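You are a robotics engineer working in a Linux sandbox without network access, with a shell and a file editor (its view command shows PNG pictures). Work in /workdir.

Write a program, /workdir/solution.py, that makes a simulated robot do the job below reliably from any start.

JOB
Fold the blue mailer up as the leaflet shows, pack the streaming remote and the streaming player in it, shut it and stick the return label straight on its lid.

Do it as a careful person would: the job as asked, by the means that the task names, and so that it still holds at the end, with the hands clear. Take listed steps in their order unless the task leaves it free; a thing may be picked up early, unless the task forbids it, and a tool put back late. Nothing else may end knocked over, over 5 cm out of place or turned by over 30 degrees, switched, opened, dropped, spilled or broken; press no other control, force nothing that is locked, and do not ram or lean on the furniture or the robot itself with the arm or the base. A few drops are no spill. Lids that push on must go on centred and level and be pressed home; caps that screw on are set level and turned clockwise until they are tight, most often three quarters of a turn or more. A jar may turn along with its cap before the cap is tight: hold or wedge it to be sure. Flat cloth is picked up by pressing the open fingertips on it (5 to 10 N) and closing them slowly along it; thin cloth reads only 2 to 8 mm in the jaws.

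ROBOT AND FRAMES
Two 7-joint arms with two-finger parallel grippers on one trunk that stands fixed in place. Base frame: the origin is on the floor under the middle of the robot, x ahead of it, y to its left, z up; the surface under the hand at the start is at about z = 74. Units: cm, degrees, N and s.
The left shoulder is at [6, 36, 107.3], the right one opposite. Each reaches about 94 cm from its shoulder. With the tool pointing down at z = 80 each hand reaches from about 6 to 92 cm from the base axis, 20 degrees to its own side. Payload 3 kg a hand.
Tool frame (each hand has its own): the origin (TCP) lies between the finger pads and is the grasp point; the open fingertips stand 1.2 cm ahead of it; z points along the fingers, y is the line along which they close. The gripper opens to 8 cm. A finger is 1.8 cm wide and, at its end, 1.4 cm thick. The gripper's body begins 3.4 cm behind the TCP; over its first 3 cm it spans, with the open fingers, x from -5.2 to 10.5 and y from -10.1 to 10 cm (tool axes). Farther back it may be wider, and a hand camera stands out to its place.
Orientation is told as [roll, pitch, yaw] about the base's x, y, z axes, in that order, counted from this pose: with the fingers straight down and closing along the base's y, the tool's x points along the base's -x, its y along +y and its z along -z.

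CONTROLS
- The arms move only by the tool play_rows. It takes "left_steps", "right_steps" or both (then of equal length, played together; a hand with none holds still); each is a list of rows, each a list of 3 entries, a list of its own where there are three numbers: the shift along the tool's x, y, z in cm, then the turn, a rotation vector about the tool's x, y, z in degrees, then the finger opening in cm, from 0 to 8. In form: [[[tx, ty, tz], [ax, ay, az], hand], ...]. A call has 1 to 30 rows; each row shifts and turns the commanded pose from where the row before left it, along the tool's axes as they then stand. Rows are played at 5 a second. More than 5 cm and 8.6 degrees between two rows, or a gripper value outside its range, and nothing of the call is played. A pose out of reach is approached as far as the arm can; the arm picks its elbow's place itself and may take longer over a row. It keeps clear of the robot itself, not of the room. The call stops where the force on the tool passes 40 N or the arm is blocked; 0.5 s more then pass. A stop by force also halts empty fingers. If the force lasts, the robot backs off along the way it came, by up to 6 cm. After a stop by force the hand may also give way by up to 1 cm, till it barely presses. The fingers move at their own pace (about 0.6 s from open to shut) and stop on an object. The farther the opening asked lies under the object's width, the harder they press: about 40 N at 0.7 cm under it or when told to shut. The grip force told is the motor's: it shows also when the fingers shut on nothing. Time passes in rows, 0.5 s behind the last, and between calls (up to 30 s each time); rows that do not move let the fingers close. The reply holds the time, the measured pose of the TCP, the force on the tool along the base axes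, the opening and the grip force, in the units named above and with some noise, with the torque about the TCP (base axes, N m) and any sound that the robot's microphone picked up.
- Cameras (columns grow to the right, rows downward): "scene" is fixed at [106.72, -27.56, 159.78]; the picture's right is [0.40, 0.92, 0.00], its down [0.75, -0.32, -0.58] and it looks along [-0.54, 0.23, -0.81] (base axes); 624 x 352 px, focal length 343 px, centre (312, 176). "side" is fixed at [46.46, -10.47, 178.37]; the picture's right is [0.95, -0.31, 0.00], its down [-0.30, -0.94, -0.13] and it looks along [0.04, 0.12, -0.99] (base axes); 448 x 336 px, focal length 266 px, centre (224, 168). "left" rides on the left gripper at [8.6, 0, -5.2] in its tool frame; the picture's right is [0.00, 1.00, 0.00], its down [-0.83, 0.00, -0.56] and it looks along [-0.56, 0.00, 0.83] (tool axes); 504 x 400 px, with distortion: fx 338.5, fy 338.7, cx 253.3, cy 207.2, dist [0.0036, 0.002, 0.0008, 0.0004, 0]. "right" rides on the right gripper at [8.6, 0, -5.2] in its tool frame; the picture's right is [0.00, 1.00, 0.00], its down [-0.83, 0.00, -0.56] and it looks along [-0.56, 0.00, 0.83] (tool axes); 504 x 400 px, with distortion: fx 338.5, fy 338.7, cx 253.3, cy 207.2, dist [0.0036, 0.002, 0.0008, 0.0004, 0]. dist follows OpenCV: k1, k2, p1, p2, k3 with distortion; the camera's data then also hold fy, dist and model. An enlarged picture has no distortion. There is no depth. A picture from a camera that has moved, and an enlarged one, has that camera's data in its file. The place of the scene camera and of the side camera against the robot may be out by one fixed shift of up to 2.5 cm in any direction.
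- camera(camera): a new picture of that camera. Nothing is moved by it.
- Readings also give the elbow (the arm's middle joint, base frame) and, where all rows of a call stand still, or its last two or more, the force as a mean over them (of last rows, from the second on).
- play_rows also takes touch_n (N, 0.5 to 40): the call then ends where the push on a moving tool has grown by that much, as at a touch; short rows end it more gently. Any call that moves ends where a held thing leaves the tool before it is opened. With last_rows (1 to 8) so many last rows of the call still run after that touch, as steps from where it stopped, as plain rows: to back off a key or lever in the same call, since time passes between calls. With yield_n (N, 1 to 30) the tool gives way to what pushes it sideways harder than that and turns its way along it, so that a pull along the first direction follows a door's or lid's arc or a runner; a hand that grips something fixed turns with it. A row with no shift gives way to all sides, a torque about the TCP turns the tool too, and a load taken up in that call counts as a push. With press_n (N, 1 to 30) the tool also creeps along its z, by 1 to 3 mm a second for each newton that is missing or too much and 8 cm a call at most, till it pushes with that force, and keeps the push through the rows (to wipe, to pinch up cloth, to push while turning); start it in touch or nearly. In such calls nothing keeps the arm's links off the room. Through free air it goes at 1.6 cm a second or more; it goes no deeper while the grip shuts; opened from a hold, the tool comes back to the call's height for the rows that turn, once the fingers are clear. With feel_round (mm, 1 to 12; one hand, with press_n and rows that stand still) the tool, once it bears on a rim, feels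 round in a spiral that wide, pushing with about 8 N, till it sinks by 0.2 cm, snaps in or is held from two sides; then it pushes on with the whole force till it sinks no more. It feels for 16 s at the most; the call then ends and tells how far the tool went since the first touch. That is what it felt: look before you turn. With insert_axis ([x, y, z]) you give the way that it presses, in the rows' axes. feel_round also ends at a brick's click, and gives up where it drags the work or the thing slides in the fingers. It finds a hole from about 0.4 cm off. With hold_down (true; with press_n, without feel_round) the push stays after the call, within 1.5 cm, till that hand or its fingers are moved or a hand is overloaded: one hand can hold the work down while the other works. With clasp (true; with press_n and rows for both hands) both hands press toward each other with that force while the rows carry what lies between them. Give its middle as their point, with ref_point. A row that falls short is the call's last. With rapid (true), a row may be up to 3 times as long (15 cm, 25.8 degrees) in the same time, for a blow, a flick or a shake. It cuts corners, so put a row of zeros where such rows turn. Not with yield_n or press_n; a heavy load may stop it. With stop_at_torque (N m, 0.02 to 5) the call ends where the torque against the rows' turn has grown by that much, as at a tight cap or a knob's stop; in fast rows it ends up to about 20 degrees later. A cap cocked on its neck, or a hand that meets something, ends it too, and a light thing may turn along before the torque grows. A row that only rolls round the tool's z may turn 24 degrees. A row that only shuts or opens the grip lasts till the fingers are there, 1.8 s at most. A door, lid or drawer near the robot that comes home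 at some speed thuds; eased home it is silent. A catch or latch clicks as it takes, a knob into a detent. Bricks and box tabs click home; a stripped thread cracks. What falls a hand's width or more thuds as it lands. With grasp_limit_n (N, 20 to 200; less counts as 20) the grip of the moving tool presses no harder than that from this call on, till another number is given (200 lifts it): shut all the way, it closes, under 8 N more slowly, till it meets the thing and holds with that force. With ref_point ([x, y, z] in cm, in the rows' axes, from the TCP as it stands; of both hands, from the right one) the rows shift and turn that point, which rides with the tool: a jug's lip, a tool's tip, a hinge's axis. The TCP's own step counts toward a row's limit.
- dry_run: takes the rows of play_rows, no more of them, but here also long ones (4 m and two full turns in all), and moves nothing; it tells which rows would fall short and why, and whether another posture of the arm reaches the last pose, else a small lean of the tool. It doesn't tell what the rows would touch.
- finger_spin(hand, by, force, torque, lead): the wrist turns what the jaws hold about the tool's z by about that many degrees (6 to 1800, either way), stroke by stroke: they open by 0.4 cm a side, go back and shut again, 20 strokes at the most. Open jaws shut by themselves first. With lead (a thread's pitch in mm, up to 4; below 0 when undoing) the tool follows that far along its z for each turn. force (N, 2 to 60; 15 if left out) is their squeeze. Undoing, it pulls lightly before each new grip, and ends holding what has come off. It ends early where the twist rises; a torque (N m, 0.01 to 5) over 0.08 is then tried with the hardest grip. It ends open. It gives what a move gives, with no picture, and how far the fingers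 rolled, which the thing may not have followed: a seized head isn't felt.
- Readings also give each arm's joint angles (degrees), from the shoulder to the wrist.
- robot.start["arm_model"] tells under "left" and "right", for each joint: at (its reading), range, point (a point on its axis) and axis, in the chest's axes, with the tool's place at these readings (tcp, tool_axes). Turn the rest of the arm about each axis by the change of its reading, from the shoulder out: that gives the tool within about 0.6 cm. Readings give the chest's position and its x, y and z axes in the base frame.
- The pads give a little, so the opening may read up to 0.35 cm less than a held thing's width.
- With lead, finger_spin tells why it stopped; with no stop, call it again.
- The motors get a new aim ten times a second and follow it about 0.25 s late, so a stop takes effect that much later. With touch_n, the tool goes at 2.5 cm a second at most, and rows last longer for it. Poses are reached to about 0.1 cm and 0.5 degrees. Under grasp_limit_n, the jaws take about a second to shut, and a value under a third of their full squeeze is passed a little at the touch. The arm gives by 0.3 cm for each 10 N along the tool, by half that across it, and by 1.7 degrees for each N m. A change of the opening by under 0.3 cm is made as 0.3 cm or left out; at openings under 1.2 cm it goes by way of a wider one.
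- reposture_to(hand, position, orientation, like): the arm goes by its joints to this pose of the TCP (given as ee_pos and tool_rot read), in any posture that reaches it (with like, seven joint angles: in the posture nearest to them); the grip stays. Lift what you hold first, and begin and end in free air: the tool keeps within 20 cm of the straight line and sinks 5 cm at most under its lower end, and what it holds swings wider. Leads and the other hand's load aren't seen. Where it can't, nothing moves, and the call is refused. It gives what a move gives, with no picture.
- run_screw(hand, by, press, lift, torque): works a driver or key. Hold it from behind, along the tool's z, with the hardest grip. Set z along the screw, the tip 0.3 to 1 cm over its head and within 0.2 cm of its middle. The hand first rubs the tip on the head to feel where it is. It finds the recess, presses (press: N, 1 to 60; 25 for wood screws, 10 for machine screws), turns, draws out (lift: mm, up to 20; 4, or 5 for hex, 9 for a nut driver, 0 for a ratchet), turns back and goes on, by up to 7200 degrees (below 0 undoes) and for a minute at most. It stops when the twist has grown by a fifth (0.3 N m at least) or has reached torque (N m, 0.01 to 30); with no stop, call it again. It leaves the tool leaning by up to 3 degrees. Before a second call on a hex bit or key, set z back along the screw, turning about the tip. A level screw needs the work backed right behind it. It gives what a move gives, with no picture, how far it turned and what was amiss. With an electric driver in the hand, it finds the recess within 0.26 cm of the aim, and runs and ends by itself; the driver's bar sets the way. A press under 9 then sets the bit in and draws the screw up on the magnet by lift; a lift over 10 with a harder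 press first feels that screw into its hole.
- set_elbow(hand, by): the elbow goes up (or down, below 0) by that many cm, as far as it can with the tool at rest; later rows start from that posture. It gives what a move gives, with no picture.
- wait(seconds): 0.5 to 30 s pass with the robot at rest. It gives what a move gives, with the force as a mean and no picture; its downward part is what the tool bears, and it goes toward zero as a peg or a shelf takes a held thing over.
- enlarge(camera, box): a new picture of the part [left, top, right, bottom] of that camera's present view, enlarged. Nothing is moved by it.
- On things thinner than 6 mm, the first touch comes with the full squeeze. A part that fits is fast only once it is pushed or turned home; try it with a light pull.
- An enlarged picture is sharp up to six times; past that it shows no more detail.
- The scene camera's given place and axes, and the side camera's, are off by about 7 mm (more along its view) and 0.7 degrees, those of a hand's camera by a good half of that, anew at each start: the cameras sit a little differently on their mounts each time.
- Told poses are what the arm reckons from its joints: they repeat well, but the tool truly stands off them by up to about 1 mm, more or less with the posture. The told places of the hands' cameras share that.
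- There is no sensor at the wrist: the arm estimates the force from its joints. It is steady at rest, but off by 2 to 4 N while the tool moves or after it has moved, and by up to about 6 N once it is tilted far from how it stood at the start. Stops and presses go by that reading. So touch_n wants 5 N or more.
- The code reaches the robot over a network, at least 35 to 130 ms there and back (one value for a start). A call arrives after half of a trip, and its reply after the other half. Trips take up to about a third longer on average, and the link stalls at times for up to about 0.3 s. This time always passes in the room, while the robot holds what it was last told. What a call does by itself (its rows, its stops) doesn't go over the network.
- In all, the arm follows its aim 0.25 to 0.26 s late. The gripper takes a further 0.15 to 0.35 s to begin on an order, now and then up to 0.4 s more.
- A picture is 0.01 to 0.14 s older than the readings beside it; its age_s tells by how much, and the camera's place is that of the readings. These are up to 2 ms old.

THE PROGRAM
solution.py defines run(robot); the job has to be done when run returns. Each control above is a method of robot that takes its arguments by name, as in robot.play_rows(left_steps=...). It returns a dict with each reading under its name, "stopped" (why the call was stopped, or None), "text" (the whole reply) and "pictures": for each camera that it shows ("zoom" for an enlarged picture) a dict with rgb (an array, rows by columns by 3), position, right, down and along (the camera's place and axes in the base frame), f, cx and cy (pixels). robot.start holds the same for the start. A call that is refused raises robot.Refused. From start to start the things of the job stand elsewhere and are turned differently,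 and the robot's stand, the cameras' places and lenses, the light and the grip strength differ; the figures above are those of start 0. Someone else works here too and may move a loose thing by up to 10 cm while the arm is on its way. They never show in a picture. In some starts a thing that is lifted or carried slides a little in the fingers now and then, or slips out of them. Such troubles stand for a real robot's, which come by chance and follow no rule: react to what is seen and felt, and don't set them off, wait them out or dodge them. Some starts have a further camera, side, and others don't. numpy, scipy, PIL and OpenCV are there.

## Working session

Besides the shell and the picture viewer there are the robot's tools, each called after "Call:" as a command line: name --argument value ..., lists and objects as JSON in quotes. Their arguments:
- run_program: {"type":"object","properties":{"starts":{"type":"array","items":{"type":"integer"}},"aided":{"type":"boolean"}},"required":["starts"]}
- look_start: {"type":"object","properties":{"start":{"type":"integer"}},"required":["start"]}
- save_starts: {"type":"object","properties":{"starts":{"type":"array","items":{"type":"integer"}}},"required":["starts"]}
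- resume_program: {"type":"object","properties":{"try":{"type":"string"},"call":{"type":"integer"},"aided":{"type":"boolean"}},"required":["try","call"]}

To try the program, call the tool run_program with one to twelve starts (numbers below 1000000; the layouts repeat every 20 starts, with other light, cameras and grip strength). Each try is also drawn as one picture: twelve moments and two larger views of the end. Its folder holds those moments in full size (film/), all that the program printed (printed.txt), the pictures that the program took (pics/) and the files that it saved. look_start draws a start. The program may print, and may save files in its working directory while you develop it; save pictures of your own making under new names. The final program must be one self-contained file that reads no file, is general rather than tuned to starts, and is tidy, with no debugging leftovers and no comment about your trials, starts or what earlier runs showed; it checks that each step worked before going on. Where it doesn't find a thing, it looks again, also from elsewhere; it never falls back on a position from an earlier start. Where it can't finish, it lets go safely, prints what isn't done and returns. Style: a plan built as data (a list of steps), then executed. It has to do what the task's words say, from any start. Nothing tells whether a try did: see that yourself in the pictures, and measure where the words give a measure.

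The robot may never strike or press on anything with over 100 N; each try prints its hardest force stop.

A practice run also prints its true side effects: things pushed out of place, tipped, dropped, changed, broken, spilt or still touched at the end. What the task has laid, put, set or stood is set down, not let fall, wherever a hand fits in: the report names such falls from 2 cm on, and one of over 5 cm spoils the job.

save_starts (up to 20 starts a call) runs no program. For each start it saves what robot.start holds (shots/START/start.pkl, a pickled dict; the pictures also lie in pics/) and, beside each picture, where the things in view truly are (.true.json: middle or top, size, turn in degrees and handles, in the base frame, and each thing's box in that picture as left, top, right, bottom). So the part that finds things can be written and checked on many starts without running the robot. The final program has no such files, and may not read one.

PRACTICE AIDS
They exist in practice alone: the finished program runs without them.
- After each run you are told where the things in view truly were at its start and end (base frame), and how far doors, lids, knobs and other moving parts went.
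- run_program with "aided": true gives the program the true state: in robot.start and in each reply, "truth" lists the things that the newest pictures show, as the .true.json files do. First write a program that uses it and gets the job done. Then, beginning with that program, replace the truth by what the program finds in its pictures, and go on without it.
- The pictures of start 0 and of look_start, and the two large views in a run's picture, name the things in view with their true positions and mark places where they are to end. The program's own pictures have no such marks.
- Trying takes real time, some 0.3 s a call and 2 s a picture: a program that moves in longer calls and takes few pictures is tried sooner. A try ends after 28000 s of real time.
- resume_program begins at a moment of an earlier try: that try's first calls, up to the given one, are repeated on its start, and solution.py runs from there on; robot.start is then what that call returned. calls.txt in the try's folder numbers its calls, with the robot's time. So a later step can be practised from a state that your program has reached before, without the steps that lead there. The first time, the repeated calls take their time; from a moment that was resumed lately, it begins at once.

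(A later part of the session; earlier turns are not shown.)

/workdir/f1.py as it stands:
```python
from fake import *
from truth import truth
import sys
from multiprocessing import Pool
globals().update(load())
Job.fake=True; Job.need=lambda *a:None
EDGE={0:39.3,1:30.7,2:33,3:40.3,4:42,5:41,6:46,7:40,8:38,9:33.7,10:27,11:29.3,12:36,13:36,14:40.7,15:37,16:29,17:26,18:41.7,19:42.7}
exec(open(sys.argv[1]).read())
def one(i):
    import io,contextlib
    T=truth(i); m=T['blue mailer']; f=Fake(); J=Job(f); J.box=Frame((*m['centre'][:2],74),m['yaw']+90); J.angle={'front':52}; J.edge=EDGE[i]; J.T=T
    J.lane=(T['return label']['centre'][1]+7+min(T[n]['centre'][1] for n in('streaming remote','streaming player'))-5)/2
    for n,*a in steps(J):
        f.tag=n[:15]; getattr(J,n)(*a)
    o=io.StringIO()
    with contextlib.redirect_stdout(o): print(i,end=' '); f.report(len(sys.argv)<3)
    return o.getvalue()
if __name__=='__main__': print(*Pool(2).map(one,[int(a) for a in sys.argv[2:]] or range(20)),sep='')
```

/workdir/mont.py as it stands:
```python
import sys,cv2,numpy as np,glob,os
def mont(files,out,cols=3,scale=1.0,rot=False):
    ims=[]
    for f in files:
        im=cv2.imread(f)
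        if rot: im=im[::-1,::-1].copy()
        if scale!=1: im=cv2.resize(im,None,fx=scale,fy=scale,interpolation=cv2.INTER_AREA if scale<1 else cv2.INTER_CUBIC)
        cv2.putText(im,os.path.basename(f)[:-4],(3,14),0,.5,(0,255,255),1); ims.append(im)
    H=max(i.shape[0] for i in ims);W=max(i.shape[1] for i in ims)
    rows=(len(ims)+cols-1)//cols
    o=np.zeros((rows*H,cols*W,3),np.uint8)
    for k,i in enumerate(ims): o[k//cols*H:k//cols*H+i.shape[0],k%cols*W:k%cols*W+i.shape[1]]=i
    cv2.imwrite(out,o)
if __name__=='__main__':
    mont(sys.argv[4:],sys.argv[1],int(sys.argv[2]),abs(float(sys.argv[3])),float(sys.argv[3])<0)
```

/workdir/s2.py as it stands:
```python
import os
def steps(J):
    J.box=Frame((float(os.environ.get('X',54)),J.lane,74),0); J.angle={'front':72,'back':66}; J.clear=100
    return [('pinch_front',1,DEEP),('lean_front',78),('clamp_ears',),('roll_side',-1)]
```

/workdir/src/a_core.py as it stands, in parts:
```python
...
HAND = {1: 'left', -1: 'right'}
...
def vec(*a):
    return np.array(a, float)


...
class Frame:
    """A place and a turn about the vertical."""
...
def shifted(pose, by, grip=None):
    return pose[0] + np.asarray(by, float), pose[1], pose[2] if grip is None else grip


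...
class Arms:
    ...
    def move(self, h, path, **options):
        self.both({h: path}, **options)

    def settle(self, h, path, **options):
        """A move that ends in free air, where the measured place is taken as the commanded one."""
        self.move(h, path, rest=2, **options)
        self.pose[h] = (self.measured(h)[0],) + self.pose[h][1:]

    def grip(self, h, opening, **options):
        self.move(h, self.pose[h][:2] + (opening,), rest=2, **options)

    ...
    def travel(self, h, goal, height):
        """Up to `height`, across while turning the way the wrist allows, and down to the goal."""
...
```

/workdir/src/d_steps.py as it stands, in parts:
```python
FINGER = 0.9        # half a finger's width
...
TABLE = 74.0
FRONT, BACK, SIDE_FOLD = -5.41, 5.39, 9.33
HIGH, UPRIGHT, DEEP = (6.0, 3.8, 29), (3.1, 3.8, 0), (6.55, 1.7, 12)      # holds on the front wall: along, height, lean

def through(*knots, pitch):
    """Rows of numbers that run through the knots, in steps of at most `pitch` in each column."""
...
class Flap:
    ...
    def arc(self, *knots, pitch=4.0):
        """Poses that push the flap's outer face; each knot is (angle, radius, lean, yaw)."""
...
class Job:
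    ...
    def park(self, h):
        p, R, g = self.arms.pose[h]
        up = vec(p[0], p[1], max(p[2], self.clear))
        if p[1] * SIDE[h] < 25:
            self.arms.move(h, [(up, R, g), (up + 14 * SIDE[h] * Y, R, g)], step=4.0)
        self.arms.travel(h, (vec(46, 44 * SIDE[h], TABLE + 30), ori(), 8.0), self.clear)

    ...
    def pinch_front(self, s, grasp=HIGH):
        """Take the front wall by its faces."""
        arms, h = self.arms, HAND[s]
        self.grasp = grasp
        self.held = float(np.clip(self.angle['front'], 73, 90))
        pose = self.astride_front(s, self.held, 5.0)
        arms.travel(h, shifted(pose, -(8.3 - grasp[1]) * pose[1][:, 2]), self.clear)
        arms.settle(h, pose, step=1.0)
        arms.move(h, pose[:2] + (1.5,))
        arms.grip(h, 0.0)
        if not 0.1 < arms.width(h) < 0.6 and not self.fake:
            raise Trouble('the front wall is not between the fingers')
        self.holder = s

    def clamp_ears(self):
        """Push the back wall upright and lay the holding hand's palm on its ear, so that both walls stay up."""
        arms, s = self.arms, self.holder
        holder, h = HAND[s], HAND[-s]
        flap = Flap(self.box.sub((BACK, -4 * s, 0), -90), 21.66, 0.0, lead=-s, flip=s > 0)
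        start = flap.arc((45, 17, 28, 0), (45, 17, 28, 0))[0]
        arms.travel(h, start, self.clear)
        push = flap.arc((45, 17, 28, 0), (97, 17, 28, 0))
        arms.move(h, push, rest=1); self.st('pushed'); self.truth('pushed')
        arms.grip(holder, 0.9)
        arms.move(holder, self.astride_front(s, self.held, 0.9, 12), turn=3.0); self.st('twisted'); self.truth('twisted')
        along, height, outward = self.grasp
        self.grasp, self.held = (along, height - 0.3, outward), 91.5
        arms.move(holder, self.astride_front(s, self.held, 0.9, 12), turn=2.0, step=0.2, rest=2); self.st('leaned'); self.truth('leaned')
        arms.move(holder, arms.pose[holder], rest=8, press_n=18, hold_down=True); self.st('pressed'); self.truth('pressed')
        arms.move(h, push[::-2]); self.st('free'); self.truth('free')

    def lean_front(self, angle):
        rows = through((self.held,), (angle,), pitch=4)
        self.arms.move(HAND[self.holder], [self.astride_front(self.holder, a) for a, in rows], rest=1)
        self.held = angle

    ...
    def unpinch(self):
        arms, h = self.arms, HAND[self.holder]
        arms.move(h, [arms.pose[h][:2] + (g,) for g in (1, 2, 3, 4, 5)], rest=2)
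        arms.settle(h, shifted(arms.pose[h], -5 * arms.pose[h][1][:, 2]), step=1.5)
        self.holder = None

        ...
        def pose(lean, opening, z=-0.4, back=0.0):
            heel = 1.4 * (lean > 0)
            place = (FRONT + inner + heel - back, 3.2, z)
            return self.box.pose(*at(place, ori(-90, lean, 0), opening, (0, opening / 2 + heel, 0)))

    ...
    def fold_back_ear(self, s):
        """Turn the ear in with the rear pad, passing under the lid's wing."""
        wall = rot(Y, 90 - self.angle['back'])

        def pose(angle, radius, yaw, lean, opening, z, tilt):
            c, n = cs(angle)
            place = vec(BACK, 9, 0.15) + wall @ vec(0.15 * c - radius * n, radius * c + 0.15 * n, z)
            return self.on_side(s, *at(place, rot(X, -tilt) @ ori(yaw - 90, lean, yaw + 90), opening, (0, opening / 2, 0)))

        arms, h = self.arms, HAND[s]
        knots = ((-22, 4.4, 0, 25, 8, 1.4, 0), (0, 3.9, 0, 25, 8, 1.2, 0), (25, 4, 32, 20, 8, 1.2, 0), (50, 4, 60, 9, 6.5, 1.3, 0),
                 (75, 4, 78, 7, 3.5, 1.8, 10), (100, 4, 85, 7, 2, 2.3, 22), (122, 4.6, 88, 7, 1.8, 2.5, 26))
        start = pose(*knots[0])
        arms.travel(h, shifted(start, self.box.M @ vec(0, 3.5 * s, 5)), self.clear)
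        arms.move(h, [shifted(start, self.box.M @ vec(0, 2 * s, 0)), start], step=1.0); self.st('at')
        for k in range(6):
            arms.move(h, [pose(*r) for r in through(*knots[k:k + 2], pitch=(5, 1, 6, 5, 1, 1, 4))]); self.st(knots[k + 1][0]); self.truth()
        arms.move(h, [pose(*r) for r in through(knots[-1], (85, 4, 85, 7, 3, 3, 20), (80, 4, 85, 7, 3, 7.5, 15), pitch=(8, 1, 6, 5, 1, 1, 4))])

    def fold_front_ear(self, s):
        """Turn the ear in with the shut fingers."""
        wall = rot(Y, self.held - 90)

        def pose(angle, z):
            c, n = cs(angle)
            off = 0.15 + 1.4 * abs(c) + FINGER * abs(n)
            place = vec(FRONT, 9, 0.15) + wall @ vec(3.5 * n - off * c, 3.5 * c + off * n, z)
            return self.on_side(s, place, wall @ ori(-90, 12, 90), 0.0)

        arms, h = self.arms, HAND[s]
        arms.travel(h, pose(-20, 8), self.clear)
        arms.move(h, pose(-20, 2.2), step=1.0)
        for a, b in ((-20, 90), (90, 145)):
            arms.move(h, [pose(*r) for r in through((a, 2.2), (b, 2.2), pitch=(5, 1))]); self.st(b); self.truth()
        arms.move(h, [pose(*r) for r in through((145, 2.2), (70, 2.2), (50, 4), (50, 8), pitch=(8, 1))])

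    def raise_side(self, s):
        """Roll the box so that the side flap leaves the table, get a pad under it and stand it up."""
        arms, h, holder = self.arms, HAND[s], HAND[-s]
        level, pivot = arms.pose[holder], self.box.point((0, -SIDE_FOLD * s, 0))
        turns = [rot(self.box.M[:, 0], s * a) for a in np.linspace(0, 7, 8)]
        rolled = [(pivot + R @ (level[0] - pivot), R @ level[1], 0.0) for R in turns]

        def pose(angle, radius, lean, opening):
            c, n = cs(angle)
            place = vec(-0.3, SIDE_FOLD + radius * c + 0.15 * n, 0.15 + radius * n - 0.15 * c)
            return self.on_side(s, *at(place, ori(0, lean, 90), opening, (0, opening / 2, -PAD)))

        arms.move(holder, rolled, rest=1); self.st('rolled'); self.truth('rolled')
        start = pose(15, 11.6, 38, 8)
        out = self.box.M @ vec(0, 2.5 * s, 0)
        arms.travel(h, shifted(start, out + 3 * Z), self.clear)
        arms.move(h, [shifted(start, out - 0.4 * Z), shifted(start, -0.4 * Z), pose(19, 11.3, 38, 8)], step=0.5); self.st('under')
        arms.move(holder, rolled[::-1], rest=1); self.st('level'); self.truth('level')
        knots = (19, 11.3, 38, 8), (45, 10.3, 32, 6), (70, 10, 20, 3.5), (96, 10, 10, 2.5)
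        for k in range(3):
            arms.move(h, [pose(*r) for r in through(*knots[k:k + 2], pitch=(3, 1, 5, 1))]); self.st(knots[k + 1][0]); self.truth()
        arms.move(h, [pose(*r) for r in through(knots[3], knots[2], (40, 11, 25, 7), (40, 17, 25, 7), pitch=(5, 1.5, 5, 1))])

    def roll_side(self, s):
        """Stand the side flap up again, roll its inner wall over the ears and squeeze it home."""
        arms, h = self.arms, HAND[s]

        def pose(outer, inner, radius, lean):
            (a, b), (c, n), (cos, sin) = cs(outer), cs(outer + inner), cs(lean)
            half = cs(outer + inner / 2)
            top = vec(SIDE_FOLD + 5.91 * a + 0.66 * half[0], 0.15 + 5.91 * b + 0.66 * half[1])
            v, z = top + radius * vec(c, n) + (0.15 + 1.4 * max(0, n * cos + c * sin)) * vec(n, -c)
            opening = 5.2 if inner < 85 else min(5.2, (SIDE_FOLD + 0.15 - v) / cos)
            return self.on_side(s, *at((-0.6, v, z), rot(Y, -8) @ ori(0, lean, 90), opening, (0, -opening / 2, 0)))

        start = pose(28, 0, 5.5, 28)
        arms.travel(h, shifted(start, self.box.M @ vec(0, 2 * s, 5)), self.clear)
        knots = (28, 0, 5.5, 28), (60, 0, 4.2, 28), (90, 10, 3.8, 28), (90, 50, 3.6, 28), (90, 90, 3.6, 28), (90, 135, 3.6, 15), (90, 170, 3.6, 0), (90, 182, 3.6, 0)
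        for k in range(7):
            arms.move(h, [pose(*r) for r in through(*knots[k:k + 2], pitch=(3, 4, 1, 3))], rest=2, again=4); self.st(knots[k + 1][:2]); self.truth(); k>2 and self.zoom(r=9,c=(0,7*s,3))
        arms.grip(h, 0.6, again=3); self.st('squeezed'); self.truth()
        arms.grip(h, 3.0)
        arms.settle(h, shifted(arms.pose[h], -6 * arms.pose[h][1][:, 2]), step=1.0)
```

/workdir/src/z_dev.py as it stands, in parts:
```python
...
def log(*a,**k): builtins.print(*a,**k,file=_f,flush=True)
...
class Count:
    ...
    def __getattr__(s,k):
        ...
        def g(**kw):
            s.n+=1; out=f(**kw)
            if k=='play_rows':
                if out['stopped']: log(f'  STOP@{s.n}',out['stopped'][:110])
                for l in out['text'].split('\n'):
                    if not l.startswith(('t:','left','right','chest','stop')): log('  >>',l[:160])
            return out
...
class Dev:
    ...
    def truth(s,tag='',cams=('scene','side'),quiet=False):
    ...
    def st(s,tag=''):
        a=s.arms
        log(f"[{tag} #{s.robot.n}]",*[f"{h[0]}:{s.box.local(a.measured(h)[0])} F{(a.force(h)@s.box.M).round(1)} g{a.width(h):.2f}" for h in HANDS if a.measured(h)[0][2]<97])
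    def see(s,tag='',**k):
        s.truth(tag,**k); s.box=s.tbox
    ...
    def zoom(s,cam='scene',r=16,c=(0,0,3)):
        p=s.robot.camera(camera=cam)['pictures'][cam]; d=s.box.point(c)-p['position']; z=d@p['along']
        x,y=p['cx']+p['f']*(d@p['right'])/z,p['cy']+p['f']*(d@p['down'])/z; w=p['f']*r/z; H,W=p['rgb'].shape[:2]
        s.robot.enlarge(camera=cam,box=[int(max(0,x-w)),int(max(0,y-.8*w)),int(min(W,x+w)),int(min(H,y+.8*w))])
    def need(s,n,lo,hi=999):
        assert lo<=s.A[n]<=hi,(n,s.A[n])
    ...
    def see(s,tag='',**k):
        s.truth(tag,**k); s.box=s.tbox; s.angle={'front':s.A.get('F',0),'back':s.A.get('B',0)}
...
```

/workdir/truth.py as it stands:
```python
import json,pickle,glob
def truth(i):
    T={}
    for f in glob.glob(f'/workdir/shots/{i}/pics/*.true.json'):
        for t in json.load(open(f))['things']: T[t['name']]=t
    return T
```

```bash
cd /workdir && python3 - <<'E'
p='src/d_steps.py'; s=open(p).read()
s=s.replace("(BACK, -4 * s, 0), -90), 21.66, 0.0, lead=-s, flip=s > 0)","(BACK, -5.5 * s, 0), -90), 21.66, 0.0, lead=-1, flip=True)")
s=s.replace("""        start = flap.arc((45, 17, 28, 0), (45, 17, 28, 0))[0]
        arms.travel(h, start, self.clear)
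        push = flap.arc((45, 17, 28, 0), (97, 17, 28, 0))
""","""        push = flap.arc((60, 20, 6, 0), (70, 19.5, 10, 0), (101, 19.5, 20, 0))
        arms.travel(h, push[0], self.clear)
""")
s=s.replace("(90, 135, 3.6, 15), (90, 170, 3.6, 0), (90, 182, 3.6, 0)","(90, 135, 3.6, 25), (90, 170, 3.6, 20), (90, 182, 3.6, 20)")
s=s.replace("(6.55, 1.7, 12)","(6.2, 1.9, 16)")
open(p,'w').write(s)
E
./f3 s2.py; python3 f1.py s2.py 12 3
```

```text
12   pinch_front      gap 29.5 box/hand1    err 0.0 margin  21 l6 own  21 low  3.6 hand2
  lean_front       gap 34.9 w6/hand2     err 0.0 margin  21 l6 own  29 low  3.6 hand2
  clamp_ears       gap  8.0 w6/hand2     err 0.0 margin  24 l6 own  24 low  4.4 hand2
  roll_side        gap  4.7 box/hand2    err 0.0 margin  28 r4 own  21 low  3.4 hand2
3   pinch_front      gap 36.7 w5/sh        err 0.1 margin  15 l6 own  17 low  3.6 hand2
  lean_front       gap 42.1 elb/elb      err 0.0 margin  15 l6 own  23 low  3.6 hand2
  clamp_ears       gap  8.0 w6/hand2     err 0.0 margin  18 l6 own  23 low  4.4 hand2
  roll_side        gap  4.7 box/hand2    err 0.0 margin  31 r6 own  25 low  3.4 hand2
```

```bash
cd /workdir && tail -3 runs/043_start12/calls.txt | cut -c1-150; tail -2 runs/043_start12/log.txt; cat > src/y_run.py <<'E'


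def run(robot):
    robot=Count(robot)
    J=type('J',(Job,Dev),{})(robot); arms=J.arms
    J.see('start'); J.edge=36; J.clear=TABLE+26
    J.holder=-1; arms.pose['right']=arms.pose['right'][:2]+(0.,)
    J.unpinch(); J.see('free'); J.pinch_front(-1,DEEP); J.st('deep'); J.truth(); J.lean_front(78); J.zoom(r=12)
    J.clamp_ears(); J.zoom(r=12); J.zoom('side',r=12)
    J.roll_side(1); J.park('left'); J.see('rolled'); J.zoom(); J.zoom('side')
E
sed -i 's/        arms.grip(h, 3.0)\n//' src/d_steps.py; python3 - <<'E'
p='/workdir/src/d_steps.py'; s=open(p).read()
s=s.replace("""        arms.grip(h, 3.0)
        arms.settle(h, shifted(arms.pose[h], -6 * arms.pose[h][1][:, 2]), step=1.0)""","""        arms.grip(h, 4.5, again=3)
        arms.settle(h, shifted(arms.pose[h], -6 * arms.pose[h][1][:, 2]), step=1.0, again=3)""")
open(p,'w').write(s)
E
./mk
```

```text
222 316.3 s camera
223 316.3 s camera
224 316.4 s enlarge
  < #129> F=72 LBE=103 LFE=107 LI=6 LO=95 LT=8 RBE=65 RFE=81 lid=7 | box [55.88 -6.93] -2.2 z 74.2 tilt 0
  <left up #134> B=66 F=72 LFE=79 LO=47 RBE=65 RFE=81 lid=7 | box [55.88 -6.92] -2.1 z 74.1 tilt 0
```

Call:
resume_program --try "043_start12" --call 224 --aided true

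```text
start 12: the program ran to its end; ended at 392 s after 79 calls; force stops 0; side effects: rp box front is still touched; picture: runs/046_start12/film.png
truly, at the start (base frame, cm): blue mailer middle [55.3, -5.3, 74.1], turned -87.0 degrees; streaming remote middle [47.3, 25.4, 74.8], turned -68.0 degrees; blue mailer inside top [55.7, -5.3, 74.3], turned -87.0 degrees; streaming player middle [65.1, 24.0, 74.8], turned -109.0 degrees; return label middle [59.4, -44.0, 81.5], turned -78.0 degrees; blue mailer right inner wall middle [56.2, -24.1, 74.1], turned to 0.0 degrees (shut 90.0, open 0.0); blue mailer right wall top middle [56.1, -20.9, 74.1], turned to 0.0 degrees (shut 90.0, open 0.0); blue mailer right outer wall middle [55.9, -17.6, 74.1], turned to -0.0 degrees (shut 90.0, open 0.0); blue mailer right front ear middle [47.7, -17.1, 74.1], turned to -0.0 degrees (shut 90.0, open 0.0); blue mailer right back ear middle [64.1, -16.3, 74.1], turned to 0.0 degrees (shut 90.0, open 0.0); label feeder middle [63.4, -43.1, 77.7], turned -78.0 degrees; blue mailer front wall middle [47.0, -5.8, 74.1], turned to 0.0 degrees (shut 90.0, open 0.0); blue mailer right lid wing middle [72.4, -14.8, 74.1], turned to 0.0 degrees (shut 90.0, open 0.0); blue mailer left inner wall middle [54.3, 13.5, 74.1], turned to 0.0 degrees (shut 90.0, open 0.0); blue mailer back wall middle [63.6, -4.9, 74.1], turned to -0.0 degrees (shut 90.0, open 0.0); blue mailer left wall top middle [54.5, 10.2, 74.1], turned to 0.0 degrees (shut 90.0, open 0.0)
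truly, at the end (base frame, cm): blue mailer middle [56.3, -7.1, 74.2], turned -88.0 degrees; streaming remote middle [47.3, 25.4, 74.8], turned -68.0 degrees; blue mailer inside top [56.7, -7.0, 74.3], turned -88.0 degrees; streaming player middle [65.1, 24.0, 74.8], turned -109.0 degrees; return label middle [59.4, -44.0, 81.5], turned -78.0 degrees; blue mailer right front ear middle [53.1, -16.5, 77.3], turned to 80.3 degrees (shut 90.0, open 0.0); blue mailer front wall middle [50.4, -7.2, 77.0], turned to 81.1 degrees (shut 90.0, open 0.0); blue mailer right outer wall middle [56.7, -19.3, 74.2], turned to 0.5 degrees (shut 90.0, open 0.0); blue mailer right back ear middle [61.0, -16.9, 77.5], turned to 64.6 degrees (shut 90.0, open 0.0); blue mailer right wall top middle [56.8, -22.6, 74.2], turned to 0.0 degrees (shut 90.0, open 0.0); blue mailer back wall middle [62.7, -6.8, 76.9], turned to 69.2 degrees (shut 90.0, open 0.0); blue mailer right inner wall middle [56.9, -25.9, 74.2], turned to -0.0 degrees (shut 90.0, open 0.0); blue mailer left front ear middle [52.4, 2.3, 77.3], turned to 79.1 degrees (shut 90.0, open 0.0); blue mailer right lid wing middle [65.3, -17.1, 84.8], turned to 0.0 degrees (shut 90.0, open 0.0); blue mailer lid middle [65.0, -6.8, 84.8], turned to 7.8 degrees (shut 90.0, open 0.0); blue mailer left outer wall middle [55.9, 4.2, 76.4], turned to 49.9 degrees (shut 90.0, open 0.0)
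truly, parts that move: blue mailer right inner wall turns from 90 (shut) to 0 (open) degrees: 0 at the start, 0 to 0 on the way, -0 at the end; blue mailer right wall top turns from 90 (shut) to 0 (open) degrees: 0 at the start, 0 to 0.1 on the way, 0 at the end; blue mailer right outer wall turns from 90 (shut) to 0 (open) degrees: -0 at the start, -0 to 0.9 on the way, 0.5 at the end; blue mailer right front ear turns from 90 (shut) to 0 (open) degrees: -0 at the start, -0 to 81 on the way, 80.3 at the end; blue mailer right back ear turns from 90 (shut) to 0 (open) degrees: 0 at the start, 0 to 64.7 on the way, 64.6 at the end; blue mailer front wall turns from 90 (shut) to 0 (open) degrees: 0 at the start, 0 to 83.3 on the way, 81.1 at the end; blue mailer right lid wing turns from 90 (shut) to 0 (open) degrees: 0 at the start, 0 to 0 on the way, 0 at the end; blue mailer left inner wall turns from 90 (shut) to 0 (open) degrees: 0 at the start, 0 to 108.9 on the way, 61.2 at the end
```

```bash
cd /workdir && ./lg; ls runs/046_start12/pics | grep zoom.png | tail -12
```

```text
/workdir/runs/046_start12
  <start #2> B=66 F=72 LFE=79 LO=47 RBE=65 RFE=81 lid=7 | box [55.88 -6.92] -2.1 z 74.1 tilt 0
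  <free #6> B=66 F=60 LFE=79 LO=47 RBE=65 RFE=81 lid=7 | box [56.1 -6.9] -1.2 z 74.1 tilt 0
[deep #10] r:[-5.93 -6.2   2.02] F[1.8 2.3 0.8] g0.29
  < #12> B=66 F=73 LFE=79 LO=46 RBE=65 RFE=81 lid=7 | box [56.   -6.92] -0.6 z 74.1 tilt 0
[pushed #17] l:[ 2.68  5.55 19.01] F[ 1.6 -0.3  1.2] g0.00 r:[-5.85 -6.2   2.08] F[-0.2  1.9  2.5] g0.29
  <pushed #19> B=91 F=78 RBE=65 RFE=81 lid=12 | box [55.91 -6.89] -0.0 z 74.2 tilt 0
[twisted #21] l:[ 2.67  5.57 18.98] F[ 1.1 -0.2  1.1] g0.00 r:[-5.75 -6.15  2.06] F[ 1.   2.6 -1.4] g0.97
  <twisted #23> B=91 F=70 RBE=65 RFE=81 lid=11 | box [55.91 -6.67] 3.7 z 74.2 tilt 0
[leaned #24] l:[ 2.66  5.56 18.99] F[ 1.8 -0.3  1. ] g0.00 r:[-5.31 -6.16  1.93] F[1.1 1.2 3.2] g1.03
  <leaned #26> B=91 F=81 RBE=65 RFE=80 lid=12 | box [55.91 -6.7 ] 4.3 z 74.2 tilt 0
[pressed #27] l:[ 2.62  5.56 19.04] F[1.1 0.  1.3] g0.00 r:[-5.28 -6.15  1.91] F[-3.3 -1.6 18.5] g1.03
  <pressed #29> B=91 F=82 RBE=65 RFE=80 lid=12 | box [55.94 -6.7 ] 4.2 z 74.2 tilt 0
[free #30] l:[15.37  5.5  17.78] F[1.7 0.1 0.3] g0.00 r:[-5.27 -6.16  1.91] F[-2.6 -1.  17.4] g1.03
  <free #32> B=78 F=81 LFE=79 RBE=65 RFE=80 lid=9 | box [55.97 -6.7 ] 4.1 z 74.2 tilt 0
[(60, 0) #38] l:[-0.39 18.34  7.51] F[0.8 0.5 0.8] g5.19 r:[-5.27 -6.12  1.88] F[-3.2 -1.  18.9] g1.01
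  < #40> F=81 LBE=77 LFE=82 LO=61 RBE=65 RFE=80 | box [56.   -6.69] 3.6 z 74.2 tilt 0
[(90, 10) #41] l:[-0.42 12.22  9.48] F[ 1.6 -1.2  0.9] g5.17 r:[-5.26 -6.12  1.88] F[-2.9 -0.7 18.7] g1.01
  < #43> F=81 LBE=90 LFE=90 LI=5 LO=90 LT=6 RBE=65 RFE=80 | box [56.05 -6.7 ] 3.4 z 74.2 tilt 0
[(90, 50) #44] l:[-0.39  8.96  8.07] F[ 2.2 -0.3  3. ] g5.19 r:[-5.26 -6.12  1.88] F[-2.8 -0.8 18.6] g1.01
  < #46> F=81 LBE=98 LFE=105 LI=14 LO=92 LT=32 RBE=65 RFE=80 | box [56.05 -6.7 ] 3.4 z 74.2 tilt 0
[(90, 90) #47] l:[-0.43  7.5   5.63] F[1.8 0.8 4.7] g4.84 r:[-5.26 -6.12  1.88] F[-2.6 -0.7 18.5] g1.01
  < #49> B=70 F=81 LBE=104 LFE=100 LI=23 LO=92 LT=62 RBE=65 RFE=80 | box [56.04 -6.7 ] 3.3 z 74.1 tilt 0
[(90, 135) #52] l:[-0.35  7.77  4.8 ] F[2.7 5.  1.2] g3.92 r:[-5.24 -6.13  1.88] F[-2.8 -1.4 18.6] g1.01
  < #54> B=70 F=81 LBE=104 LFE=109 LI=53 LO=93 LT=55 RFE=80 | box [56.1  -6.74] 3.2 z 74.2 tilt 0
[(90, 170) #57] l:[-0.12  8.17  4.76] F[ 5.3 11.1  1. ] g2.31 r:[-5.23 -6.31  1.88] F[-4.2 -7.  16.6] g1.03
  < #59> B=70 F=82 LBE=96 LFE=100 LI=102 LO=92 LT=37 RFE=80 lid=8 | box [56.22 -7.02] 2.1 z 74.3 tilt 1
[(90, 182) #62] l:[-0.19  8.26  4.76] F[3.6 7.9 2.5] g2.18 r:[-5.23 -6.28  1.88] F[-2.9 -5.9 16.3] g1.01
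  < #64> B=70 F=83 LBE=94 LFE=96 LI=108 LO=91 LT=33 RFE=80 lid=8 | box [56.22 -7.08] 2.1 z 74.3 tilt 2
[squeezed #67] l:[-0.19  8.26  4.78] F[3.4 7.9 2.7] g2.16 r:[-5.23 -6.29  1.88] F[-2.9 -6.1 16.4] g1.01
  < #69> B=70 F=83 LBE=93 LFE=96 LI=109 LO=91 LT=33 RFE=80 lid=8 | box [56.22 -7.1 ] 2.1 z 74.4 tilt 2
  <rolled #75> B=69 F=81 LFE=79 LI=61 LO=50 RFE=80 lid=8 | box [56.3  -7.06] 1.8 z 74.2 tilt 0
263_zoom.png
278_zoom.png
297_zoom.png
299_zoom.png
314_zoom.png
319_zoom.png
324_zoom.png
329_zoom.png
340_zoom.png
342_zoom.png
```

```bash
cd /workdir && python3 mont.py v/a.png 3 1 runs/046_start12/pics/{278,297,299,324,340,342}_zoom.png
```

```text
(no output)
```

View /workdir/v/a.png

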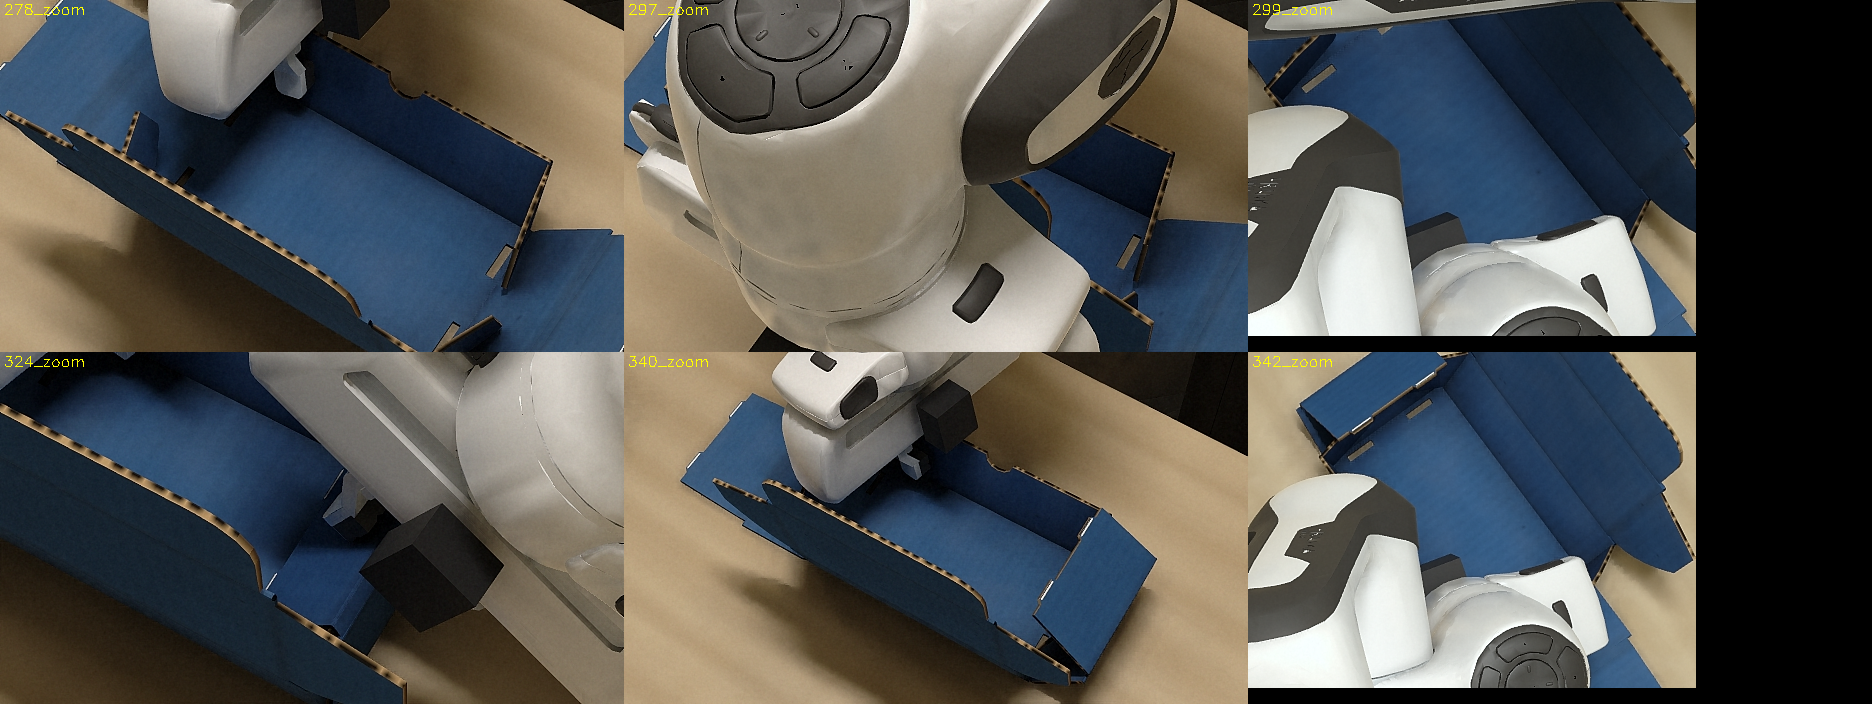

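```bash
cd /workdir && python3 - <<'E'
p='src/d_steps.py'; s=open(p).read()
a=s.index("        arms.grip(holder, 0.9)"); b=s.index("        arms.move(h, push[::-2])")
s=s[:a]+'''        self.lean_front(92); self.st('leaned'); self.truth('leaned')
'''+s[b:]
s=s.replace("(6.2, 1.9, 16)","(6.45, 1.55, 16)")
s=s.replace("""        arms.settle(h, pose, step=1.0)
        arms.move(h, pose[:2] + (1.5,))
        arms.grip(h, 0.0)
""","""        above = shifted(pose, -max(0, 2.6 - grasp[1]) * pose[1][:, 2])
        arms.settle(h, above, step=1.0)
        arms.move(h, [above[:2] + (1.5,), pose[:2] + (0.7,)], step=0.25); self.st('low')
        arms.grip(h, 0.0)
""")
s=s.replace("""yaw + 90), opening, (0, opening / 2, 0)))

        arms, h = self.arms, HAND[s]
        knots = ((-22""","""yaw + 90), opening, (edge, opening / 2, 0)))

        arms, h = self.arms, HAND[s]
        knots = ((-22""")
s=s.replace("""            place = vec(BACK, 9, 0.15) + wall @ vec(0.15""","""            edge = -FINGER * np.clip((angle - 90) / 30, 0, 1)
            place = vec(BACK, 9, 0.15) + wall @ vec(0.15""")
s=s.replace("(122, 4.6, 88, 7, 1.8, 2.5, 26))","(122, 3.9, 88, 7, 1.8, 2.5, 26), (170, 3.9, 90, 7, 1.8, 2.5, 26))")
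s=s.replace("""        for k in range(6):
            arms.move(h, [pose(*r) for r in through(*knots[k:k + 2], pitch=(5, 1, 6, 5, 1, 1, 4))]); self.st(knots[k + 1][0]); self.truth()
        arms.move(h, [pose(*r) for r in through(knots[-1], (85,""","""        arms.move(h, [pose(*r) for r in through(*knots, pitch=(5, 1, 6, 5, 1, 1, 4))]); self.st(knots[-1][0]); self.truth()
        arms.move(h, [pose(*r) for r in through(knots[-1], knots[-2], (85,""")
s=s.replace("""        for a, b in ((-20, 90), (90, 145)):
            arms.move(h, [pose(*r) for r in through((a, 2.2), (b, 2.2), pitch=(5, 1))]); self.st(b); self.truth()
""","""        arms.move(h, [pose(*r) for r in through((-20, 2.2), (145, 2.2), pitch=(5, 1))]); self.truth()
""")
s=s.replace("""        for k in range(3):
            arms.move(h, [pose(*r) for r in through(*knots[k:k + 2], pitch=(3, 1, 5, 1))]); self.st(knots[k + 1][0]); self.truth()
""","""        arms.move(h, [pose(*r) for r in through(*knots, pitch=(3, 1, 5, 1))]); self.truth()
""")
s=s.replace("; k>2 and self.zoom(r=9,c=(0,7*s,3))","")
open(p,'w').write(s)
E
cat > s2.py <<'E'
import os
def steps(J):
    J.box=Frame((float(os.environ.get('X',54)),J.lane,74),0); J.angle={'front':72,'back':66}; J.clear=100
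    return [('pinch_front',1),('lean_front',80),('fold_back_ear',-1),('fold_front_ear',-1),('park','right'),('unpinch',),('park','left'),('pinch_front',-1),('lean_front',80),('fold_back_ear',1),('fold_front_ear',1),('lean_front',73),('raise_side',1),('unpinch',),('pinch_front',-1,DEEP),('lean_front',78),('clamp_ears',),('roll_side',1)]
E
./f3 s2.py
cat > src/y_run.py <<'E'


def run(robot):
    robot=Count(robot)
    J=type('J',(Job,Dev),{})(robot); arms=J.arms
    J.see('start'); J.edge=36; J.clear=TABLE+26
    J.pinch_front(1); J.lean_front(80); J.see('pinched')
    J.fold_back_ear(-1); J.fold_front_ear(-1); J.park('right'); J.unpinch(); J.park('left'); J.see('free')
    J.pinch_front(-1); J.lean_front(80); J.see('pinched'); J.fold_back_ear(1); J.fold_front_ear(1); J.lean_front(73); J.raise_side(1)
    J.unpinch(); J.see('free'); J.pinch_front(-1,DEEP); J.st('deep'); J.see(); J.lean_front(78); J.zoom(r=12)
    J.clamp_ears(); J.zoom(r=12); J.zoom('side',r=12); J.need('B',85)
    J.roll_side(1); J.park('left'); J.see('rolled'); J.zoom(); J.zoom('side')
E
./mk; head -30 runs/043_start12/log.txt | cut -c1-120 | head -6; grep -n -c . runs/043_start12/calls.txt; sed -n 86,106p runs/043_start12/calls.txt | cut -c1-80
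```

```text
fold_back_ear | gap 4.3 w5/bulge n 0 | err []
clamp_ears | gap 1.8 cam/bulge n 13 | err [('6', 1.6, 'l4'), ('8', 0.5, 'l4')]
park | gap 14.4 box/box n 0 | err [('6', 0.5, 'r4')]
roll_side | gap 5.0 hand2/box n 0 | err [('6', 1.5, 'l4')]
fold_front_ear | gap 4.5 w5/bulge n 0 | err []
  <start #2> B=78 F=53 lid=9 | box [42.81 -9.46] -1.7 z 74.2 tilt 0
  <slid #11> B=73 F=60 lid=8 | box [54.42 -6.66] -0.4 z 74.2 tilt 0
  <pinched #18> B=71 F=79 lid=8 | box [54.62 -6.56] -0.4 z 74.1 tilt 0
[at #22] l:[-6.18  5.94  4.23] F[ 0.8 -3.7  7.8] g0.29 r:[  3.62 -13.09   0.93] F[ 0.8 -0.3 -1.1] g8.01
[0 #23] l:[-6.19  5.95  4.23] F[ 0.1 -2.8  8.8] g0.29 r:[  1.99 -12.97   1.26] F[ 1.8  0.5 -2.9] g8.01
  < #25> F=80 RBE=8 | box [54.6  -6.54] -0.6 z 74.2 tilt 0
224
86 142.0 s camera
87 142.0 s camera
88 145.6 s play_rows
89 145.7 s camera
90 145.8 s camera
91 148.8 s play_rows
92 150.7 s play_rows
93 152.0 s play_rows
94 153.6 s play_rows
95 157.6 s play_rows
96 160.9 s play_rows
97 162.7 s play_rows
98 162.7 s camera
99 162.8 s camera
100 165.4 s play_rows
101 167.4 s play_rows
102 168.8 s play_rows
103 170.3 s play_rows
104 171.7 s play_rows
105 171.8 s camera
106 171.8 s camera
```

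```bash
cd /workdir && sed -i "s/    J.pinch_front(1); J.lean_front(80); J.see('pinched')/    J.holder=1; arms.pose['left']=arms.pose['left'][:2]+(0.,); J.unpinch(); J.see('free')\n&/" src/y_run.py && ./mk
```

```text
(no output)
```

Call:
resume_program --try "043_start12" --call 99 --aided true

```text
start 12: the program crashed; ended at 250 s after 39 calls; force stops 0; side effects: rp box right front ear is still touched; picture: runs/047_start12/film.png
truly, at the start (base frame, cm): blue mailer middle [55.3, -5.3, 74.1], turned -87.0 degrees; streaming remote middle [47.3, 25.4, 74.8], turned -68.0 degrees; blue mailer inside top [55.7, -5.3, 74.3], turned -87.0 degrees; streaming player middle [65.1, 24.0, 74.8], turned -109.0 degrees; return label middle [59.4, -44.0, 81.5], turned -78.0 degrees; blue mailer right inner wall middle [56.2, -24.1, 74.1], turned to 0.0 degrees (shut 90.0, open 0.0); blue mailer right wall top middle [56.1, -20.9, 74.1], turned to 0.0 degrees (shut 90.0, open 0.0); blue mailer right outer wall middle [55.9, -17.6, 74.1], turned to -0.0 degrees (shut 90.0, open 0.0); blue mailer right front ear middle [47.7, -17.1, 74.1], turned to -0.0 degrees (shut 90.0, open 0.0); blue mailer right back ear middle [64.1, -16.3, 74.1], turned to 0.0 degrees (shut 90.0, open 0.0); label feeder middle [63.4, -43.1, 77.7], turned -78.0 degrees; blue mailer front wall middle [47.0, -5.8, 74.1], turned to 0.0 degrees (shut 90.0, open 0.0); blue mailer right lid wing middle [72.4, -14.8, 74.1], turned to 0.0 degrees (shut 90.0, open 0.0); blue mailer left inner wall middle [54.3, 13.5, 74.1], turned to 0.0 degrees (shut 90.0, open 0.0); blue mailer back wall middle [63.6, -4.9, 74.1], turned to -0.0 degrees (shut 90.0, open 0.0); blue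 mailer left wall top middle [54.5, 10.2, 74.1], turned to 0.0 degrees (shut 90.0, open 0.0)
truly, at the end (base frame, cm): blue mailer middle [60.0, -2.9, 74.4], turned -93.0 degrees; streaming remote middle [47.3, 25.4, 74.8], turned -68.0 degrees; blue mailer inside top [60.4, -2.9, 74.5], turned -93.0 degrees; streaming player middle [65.1, 24.0, 74.8], turned -109.0 degrees; return label middle [59.4, -44.0, 81.5], turned -78.0 degrees; blue mailer right front ear middle [54.9, -12.1, 78.1], turned to 79.2 degrees (shut 90.0, open 0.0); blue mailer right outer wall middle [59.4, -15.2, 74.4], turned to 0.0 degrees (shut 90.0, open 0.0); blue mailer front wall middle [53.3, -2.6, 77.1], turned to 60.0 degrees (shut 90.0, open 0.0); blue mailer right wall top middle [59.3, -18.5, 74.4], turned to 0.1 degrees (shut 90.0, open 0.0); blue mailer right back ear middle [64.1, -12.3, 77.7], turned to 85.4 degrees (shut 90.0, open 0.0); blue mailer right inner wall middle [59.1, -21.7, 74.4], turned to -0.0 degrees (shut 90.0, open 0.0); blue mailer back wall middle [66.7, -3.2, 76.8], turned to 65.2 degrees (shut 90.0, open 0.0); blue mailer right lid wing middle [69.3, -13.7, 84.4], turned to 0.0 degrees (shut 90.0, open 0.0); blue mailer lid middle [69.8, -3.4, 84.4], turned to 7.4 degrees (shut 90.0, open 0.0); blue mailer left front ear middle [53.9, 8.8, 77.0], turned to 0.0 degrees (shut 90.0, open 0.0); blue mailer left outer wall middle [60.6, 9.4, 74.4], turned to 0.0 degrees (shut 90.0, open 0.0)
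truly, parts that move: blue mailer right inner wall turns from 90 (shut) to 0 (open) degrees: 0 at the start, 0 to 0 on the way, -0 at the end; blue mailer right wall top turns from 90 (shut) to 0 (open) degrees: 0 at the start, 0 to 0.1 on the way, 0.1 at the end; blue mailer right outer wall turns from 90 (shut) to 0 (open) degrees: -0 at the start, -0 to 0.1 on the way, 0 at the end; blue mailer right front ear turns from 90 (shut) to 0 (open) degrees: -0 at the start, -0.4 to 152.4 on the way, 79.2 at the end; blue mailer right back ear turns from 90 (shut) to 0 (open) degrees: 0 at the start, -1.3 to 163 on the way, 85.4 at the end; blue mailer front wall turns from 90 (shut) to 0 (open) degrees: 0 at the start, 0 to 79.6 on the way, 60 at the end; blue mailer right lid wing turns from 90 (shut) to 0 (open) degrees: 0 at the start, 0 to 0 on the way, 0 at the end; blue mailer left inner wall turns from 90 (shut) to 0 (open) degrees: 0 at the start, 0 to 0.2 on the way, 0.2 at the end
Traceback (most recent call last):
  File "solution.py", line 534, in run
    J.pinch_front(-1); J.lean_front(80); J.see('pinched'); J.fold_back_ear(1); J.fold_front_ear(1); J.lean_front(73); J.raise_side(1)
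    ~~~~~~~~~~~~~^^^^
  File "solution.py", line 264, in pinch_front
    raise Trouble('the front wall is not between the fingers')
<run_path>.Trouble: the front wall is not between the fingers
```

```bash
cd /workdir && ./lg; ls runs/047_start12/pics | grep zoom.png | tail -5
```

```text
/workdir/runs/047_start12
  <start #2> B=73 F=60 lid=8 | box [54.42 -6.66] -0.4 z 74.2 tilt 0
  <free #6> B=73 F=60 lid=8 | box [54.41 -6.66] -0.6 z 74.2 tilt 0
[low #9] l:[-6.51  5.96  3.85] F[ 0.6 -2.1  1.2] g0.66
  <pinched #13> B=71 F=80 lid=7 | box [54.58 -6.48] -0.2 z 74.2 tilt 0
[at #15] l:[-6.12  5.79  4.14] F[ 0.6 -2.6  5.6] g0.29 r:[  3.61 -13.08   0.86] F[ 0.2  1.1 -1.6] g8.01
[170 #17] l:[-6.1   5.84  4.12] F[ 0.6 -1.   6. ] g0.29 r:[ 4.52 -4.39  3.01] F[-1.2  2.4 -0.2] g1.94
  < #19> B=63 F=79 RBE=163 lid=7 | box [54.7 -6.4] 0.0 z 74.2 tilt 0
  < #26> B=63 F=79 RBE=86 RFE=152 | box [54.68 -6.36] -0.4 z 74.1 tilt 0
  <free #35> B=64 F=60 RBE=86 RFE=79 lid=7 | box [55.41 -6.59] -2.0 z 74.1 tilt 0
[low #38] r:[-3.11 -5.82  2.47] F[-0.3  1.1 -2.3] g0.77
```

```bash
cd /workdir && tail -8 runs/047_start12/calls.txt | cut -c1-200; ls runs/047_start12 runs/047_start12/film; tail -c 1500 runs/047_start12/printed.txt
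```

```text
131 233.9 s play_rows
132 238.3 s play_rows
133 238.4 s camera
134 238.4 s camera
135 239.2 s play_rows
136 243.4 s play_rows
137 248.9 s play_rows
138 250.3 s play_rows
runs/047_start12:
calls.txt
film
film.png
log.txt
pics
printed.txt
solution.py

runs/047_start12/film:
00_142s.png
01_151s.png
02_161s.png
03_168s.png
04_177s.png
05_179s.png
06_194s.png
07_198s.png
08_210s.png
09_232s.png
10_238s.png
11_250s.png
Traceback (most recent call last):
  File "solution.py", line 534, in run
    J.pinch_front(-1); J.lean_front(80); J.see('pinched'); J.fold_back_ear(1); J.fold_front_ear(1); J.lean_front(73); J.raise_side(1)
    ~~~~~~~~~~~~~^^^^
  File "solution.py", line 264, in pinch_front
    raise Trouble('the front wall is not between the fingers')
<run_path>.Trouble: the front wall is not between the fingers
```

View /workdir/runs/047_start12/film.png

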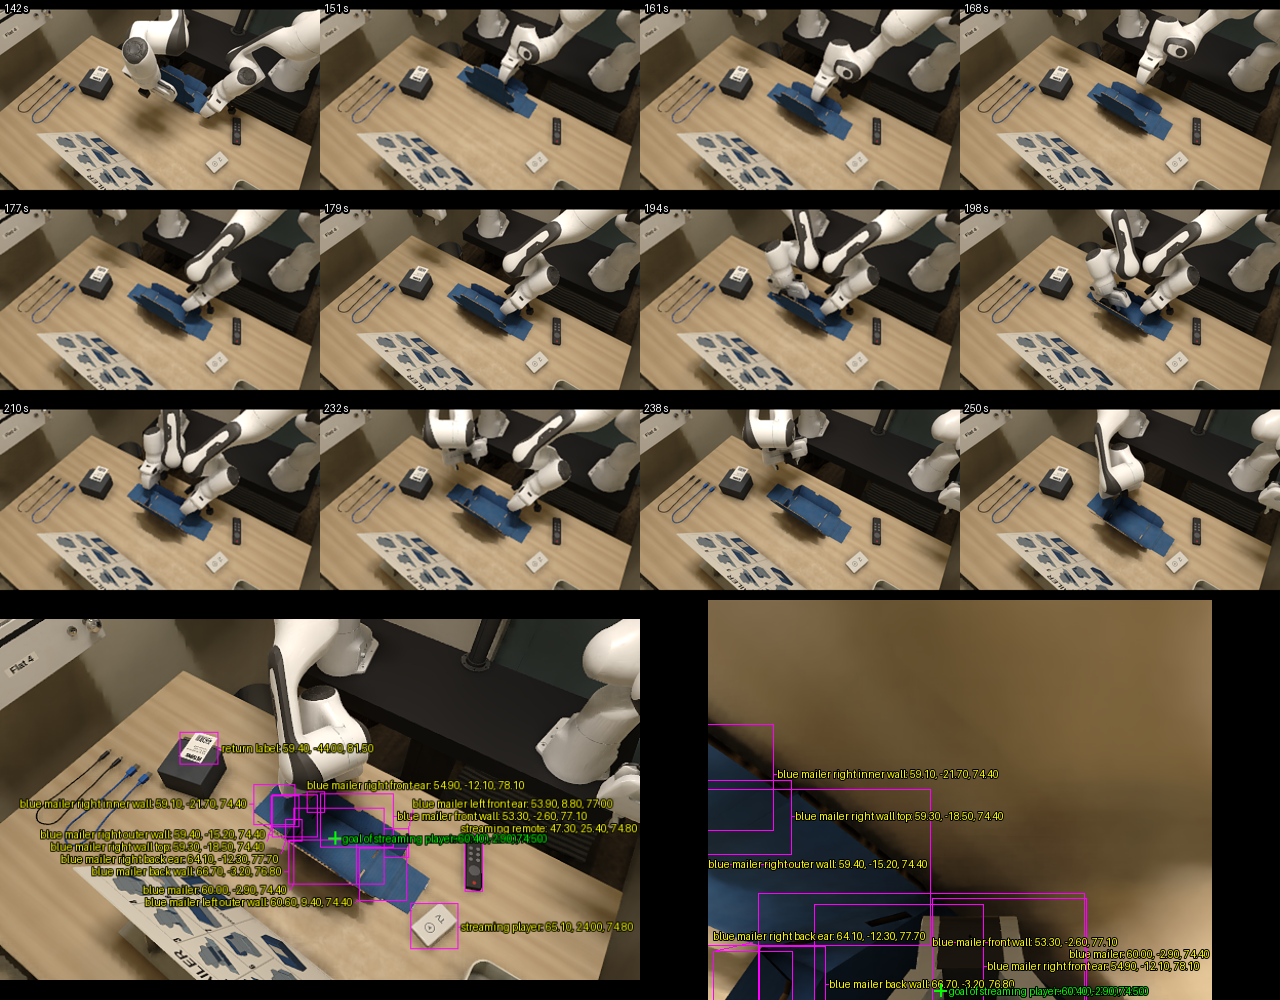

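```bash
cd /workdir && cat > src/y_dbg.py <<'E'


def run(robot):
    robot=Count(robot); robot.loud=True
    J=type('J',(Job,Dev),{})(robot); arms=J.arms
    log(robot.start['text'])
    J.see('start'); J.edge=36; J.clear=TABLE+26
    J.pinch_front(-1)
E
python3 - <<'E'
p='/workdir/src/z_dev.py'; s=open(p).read()
s=s.replace("""                for l in out['text']""","""                if s.__dict__.get('loud'): log(len(kw.get('right_steps') or kw['left_steps']),out['text'])
                for l in out['text']""")
open(p,'w').write(s)
E
./mk y_dbg.py
```

```text
(no output)
```

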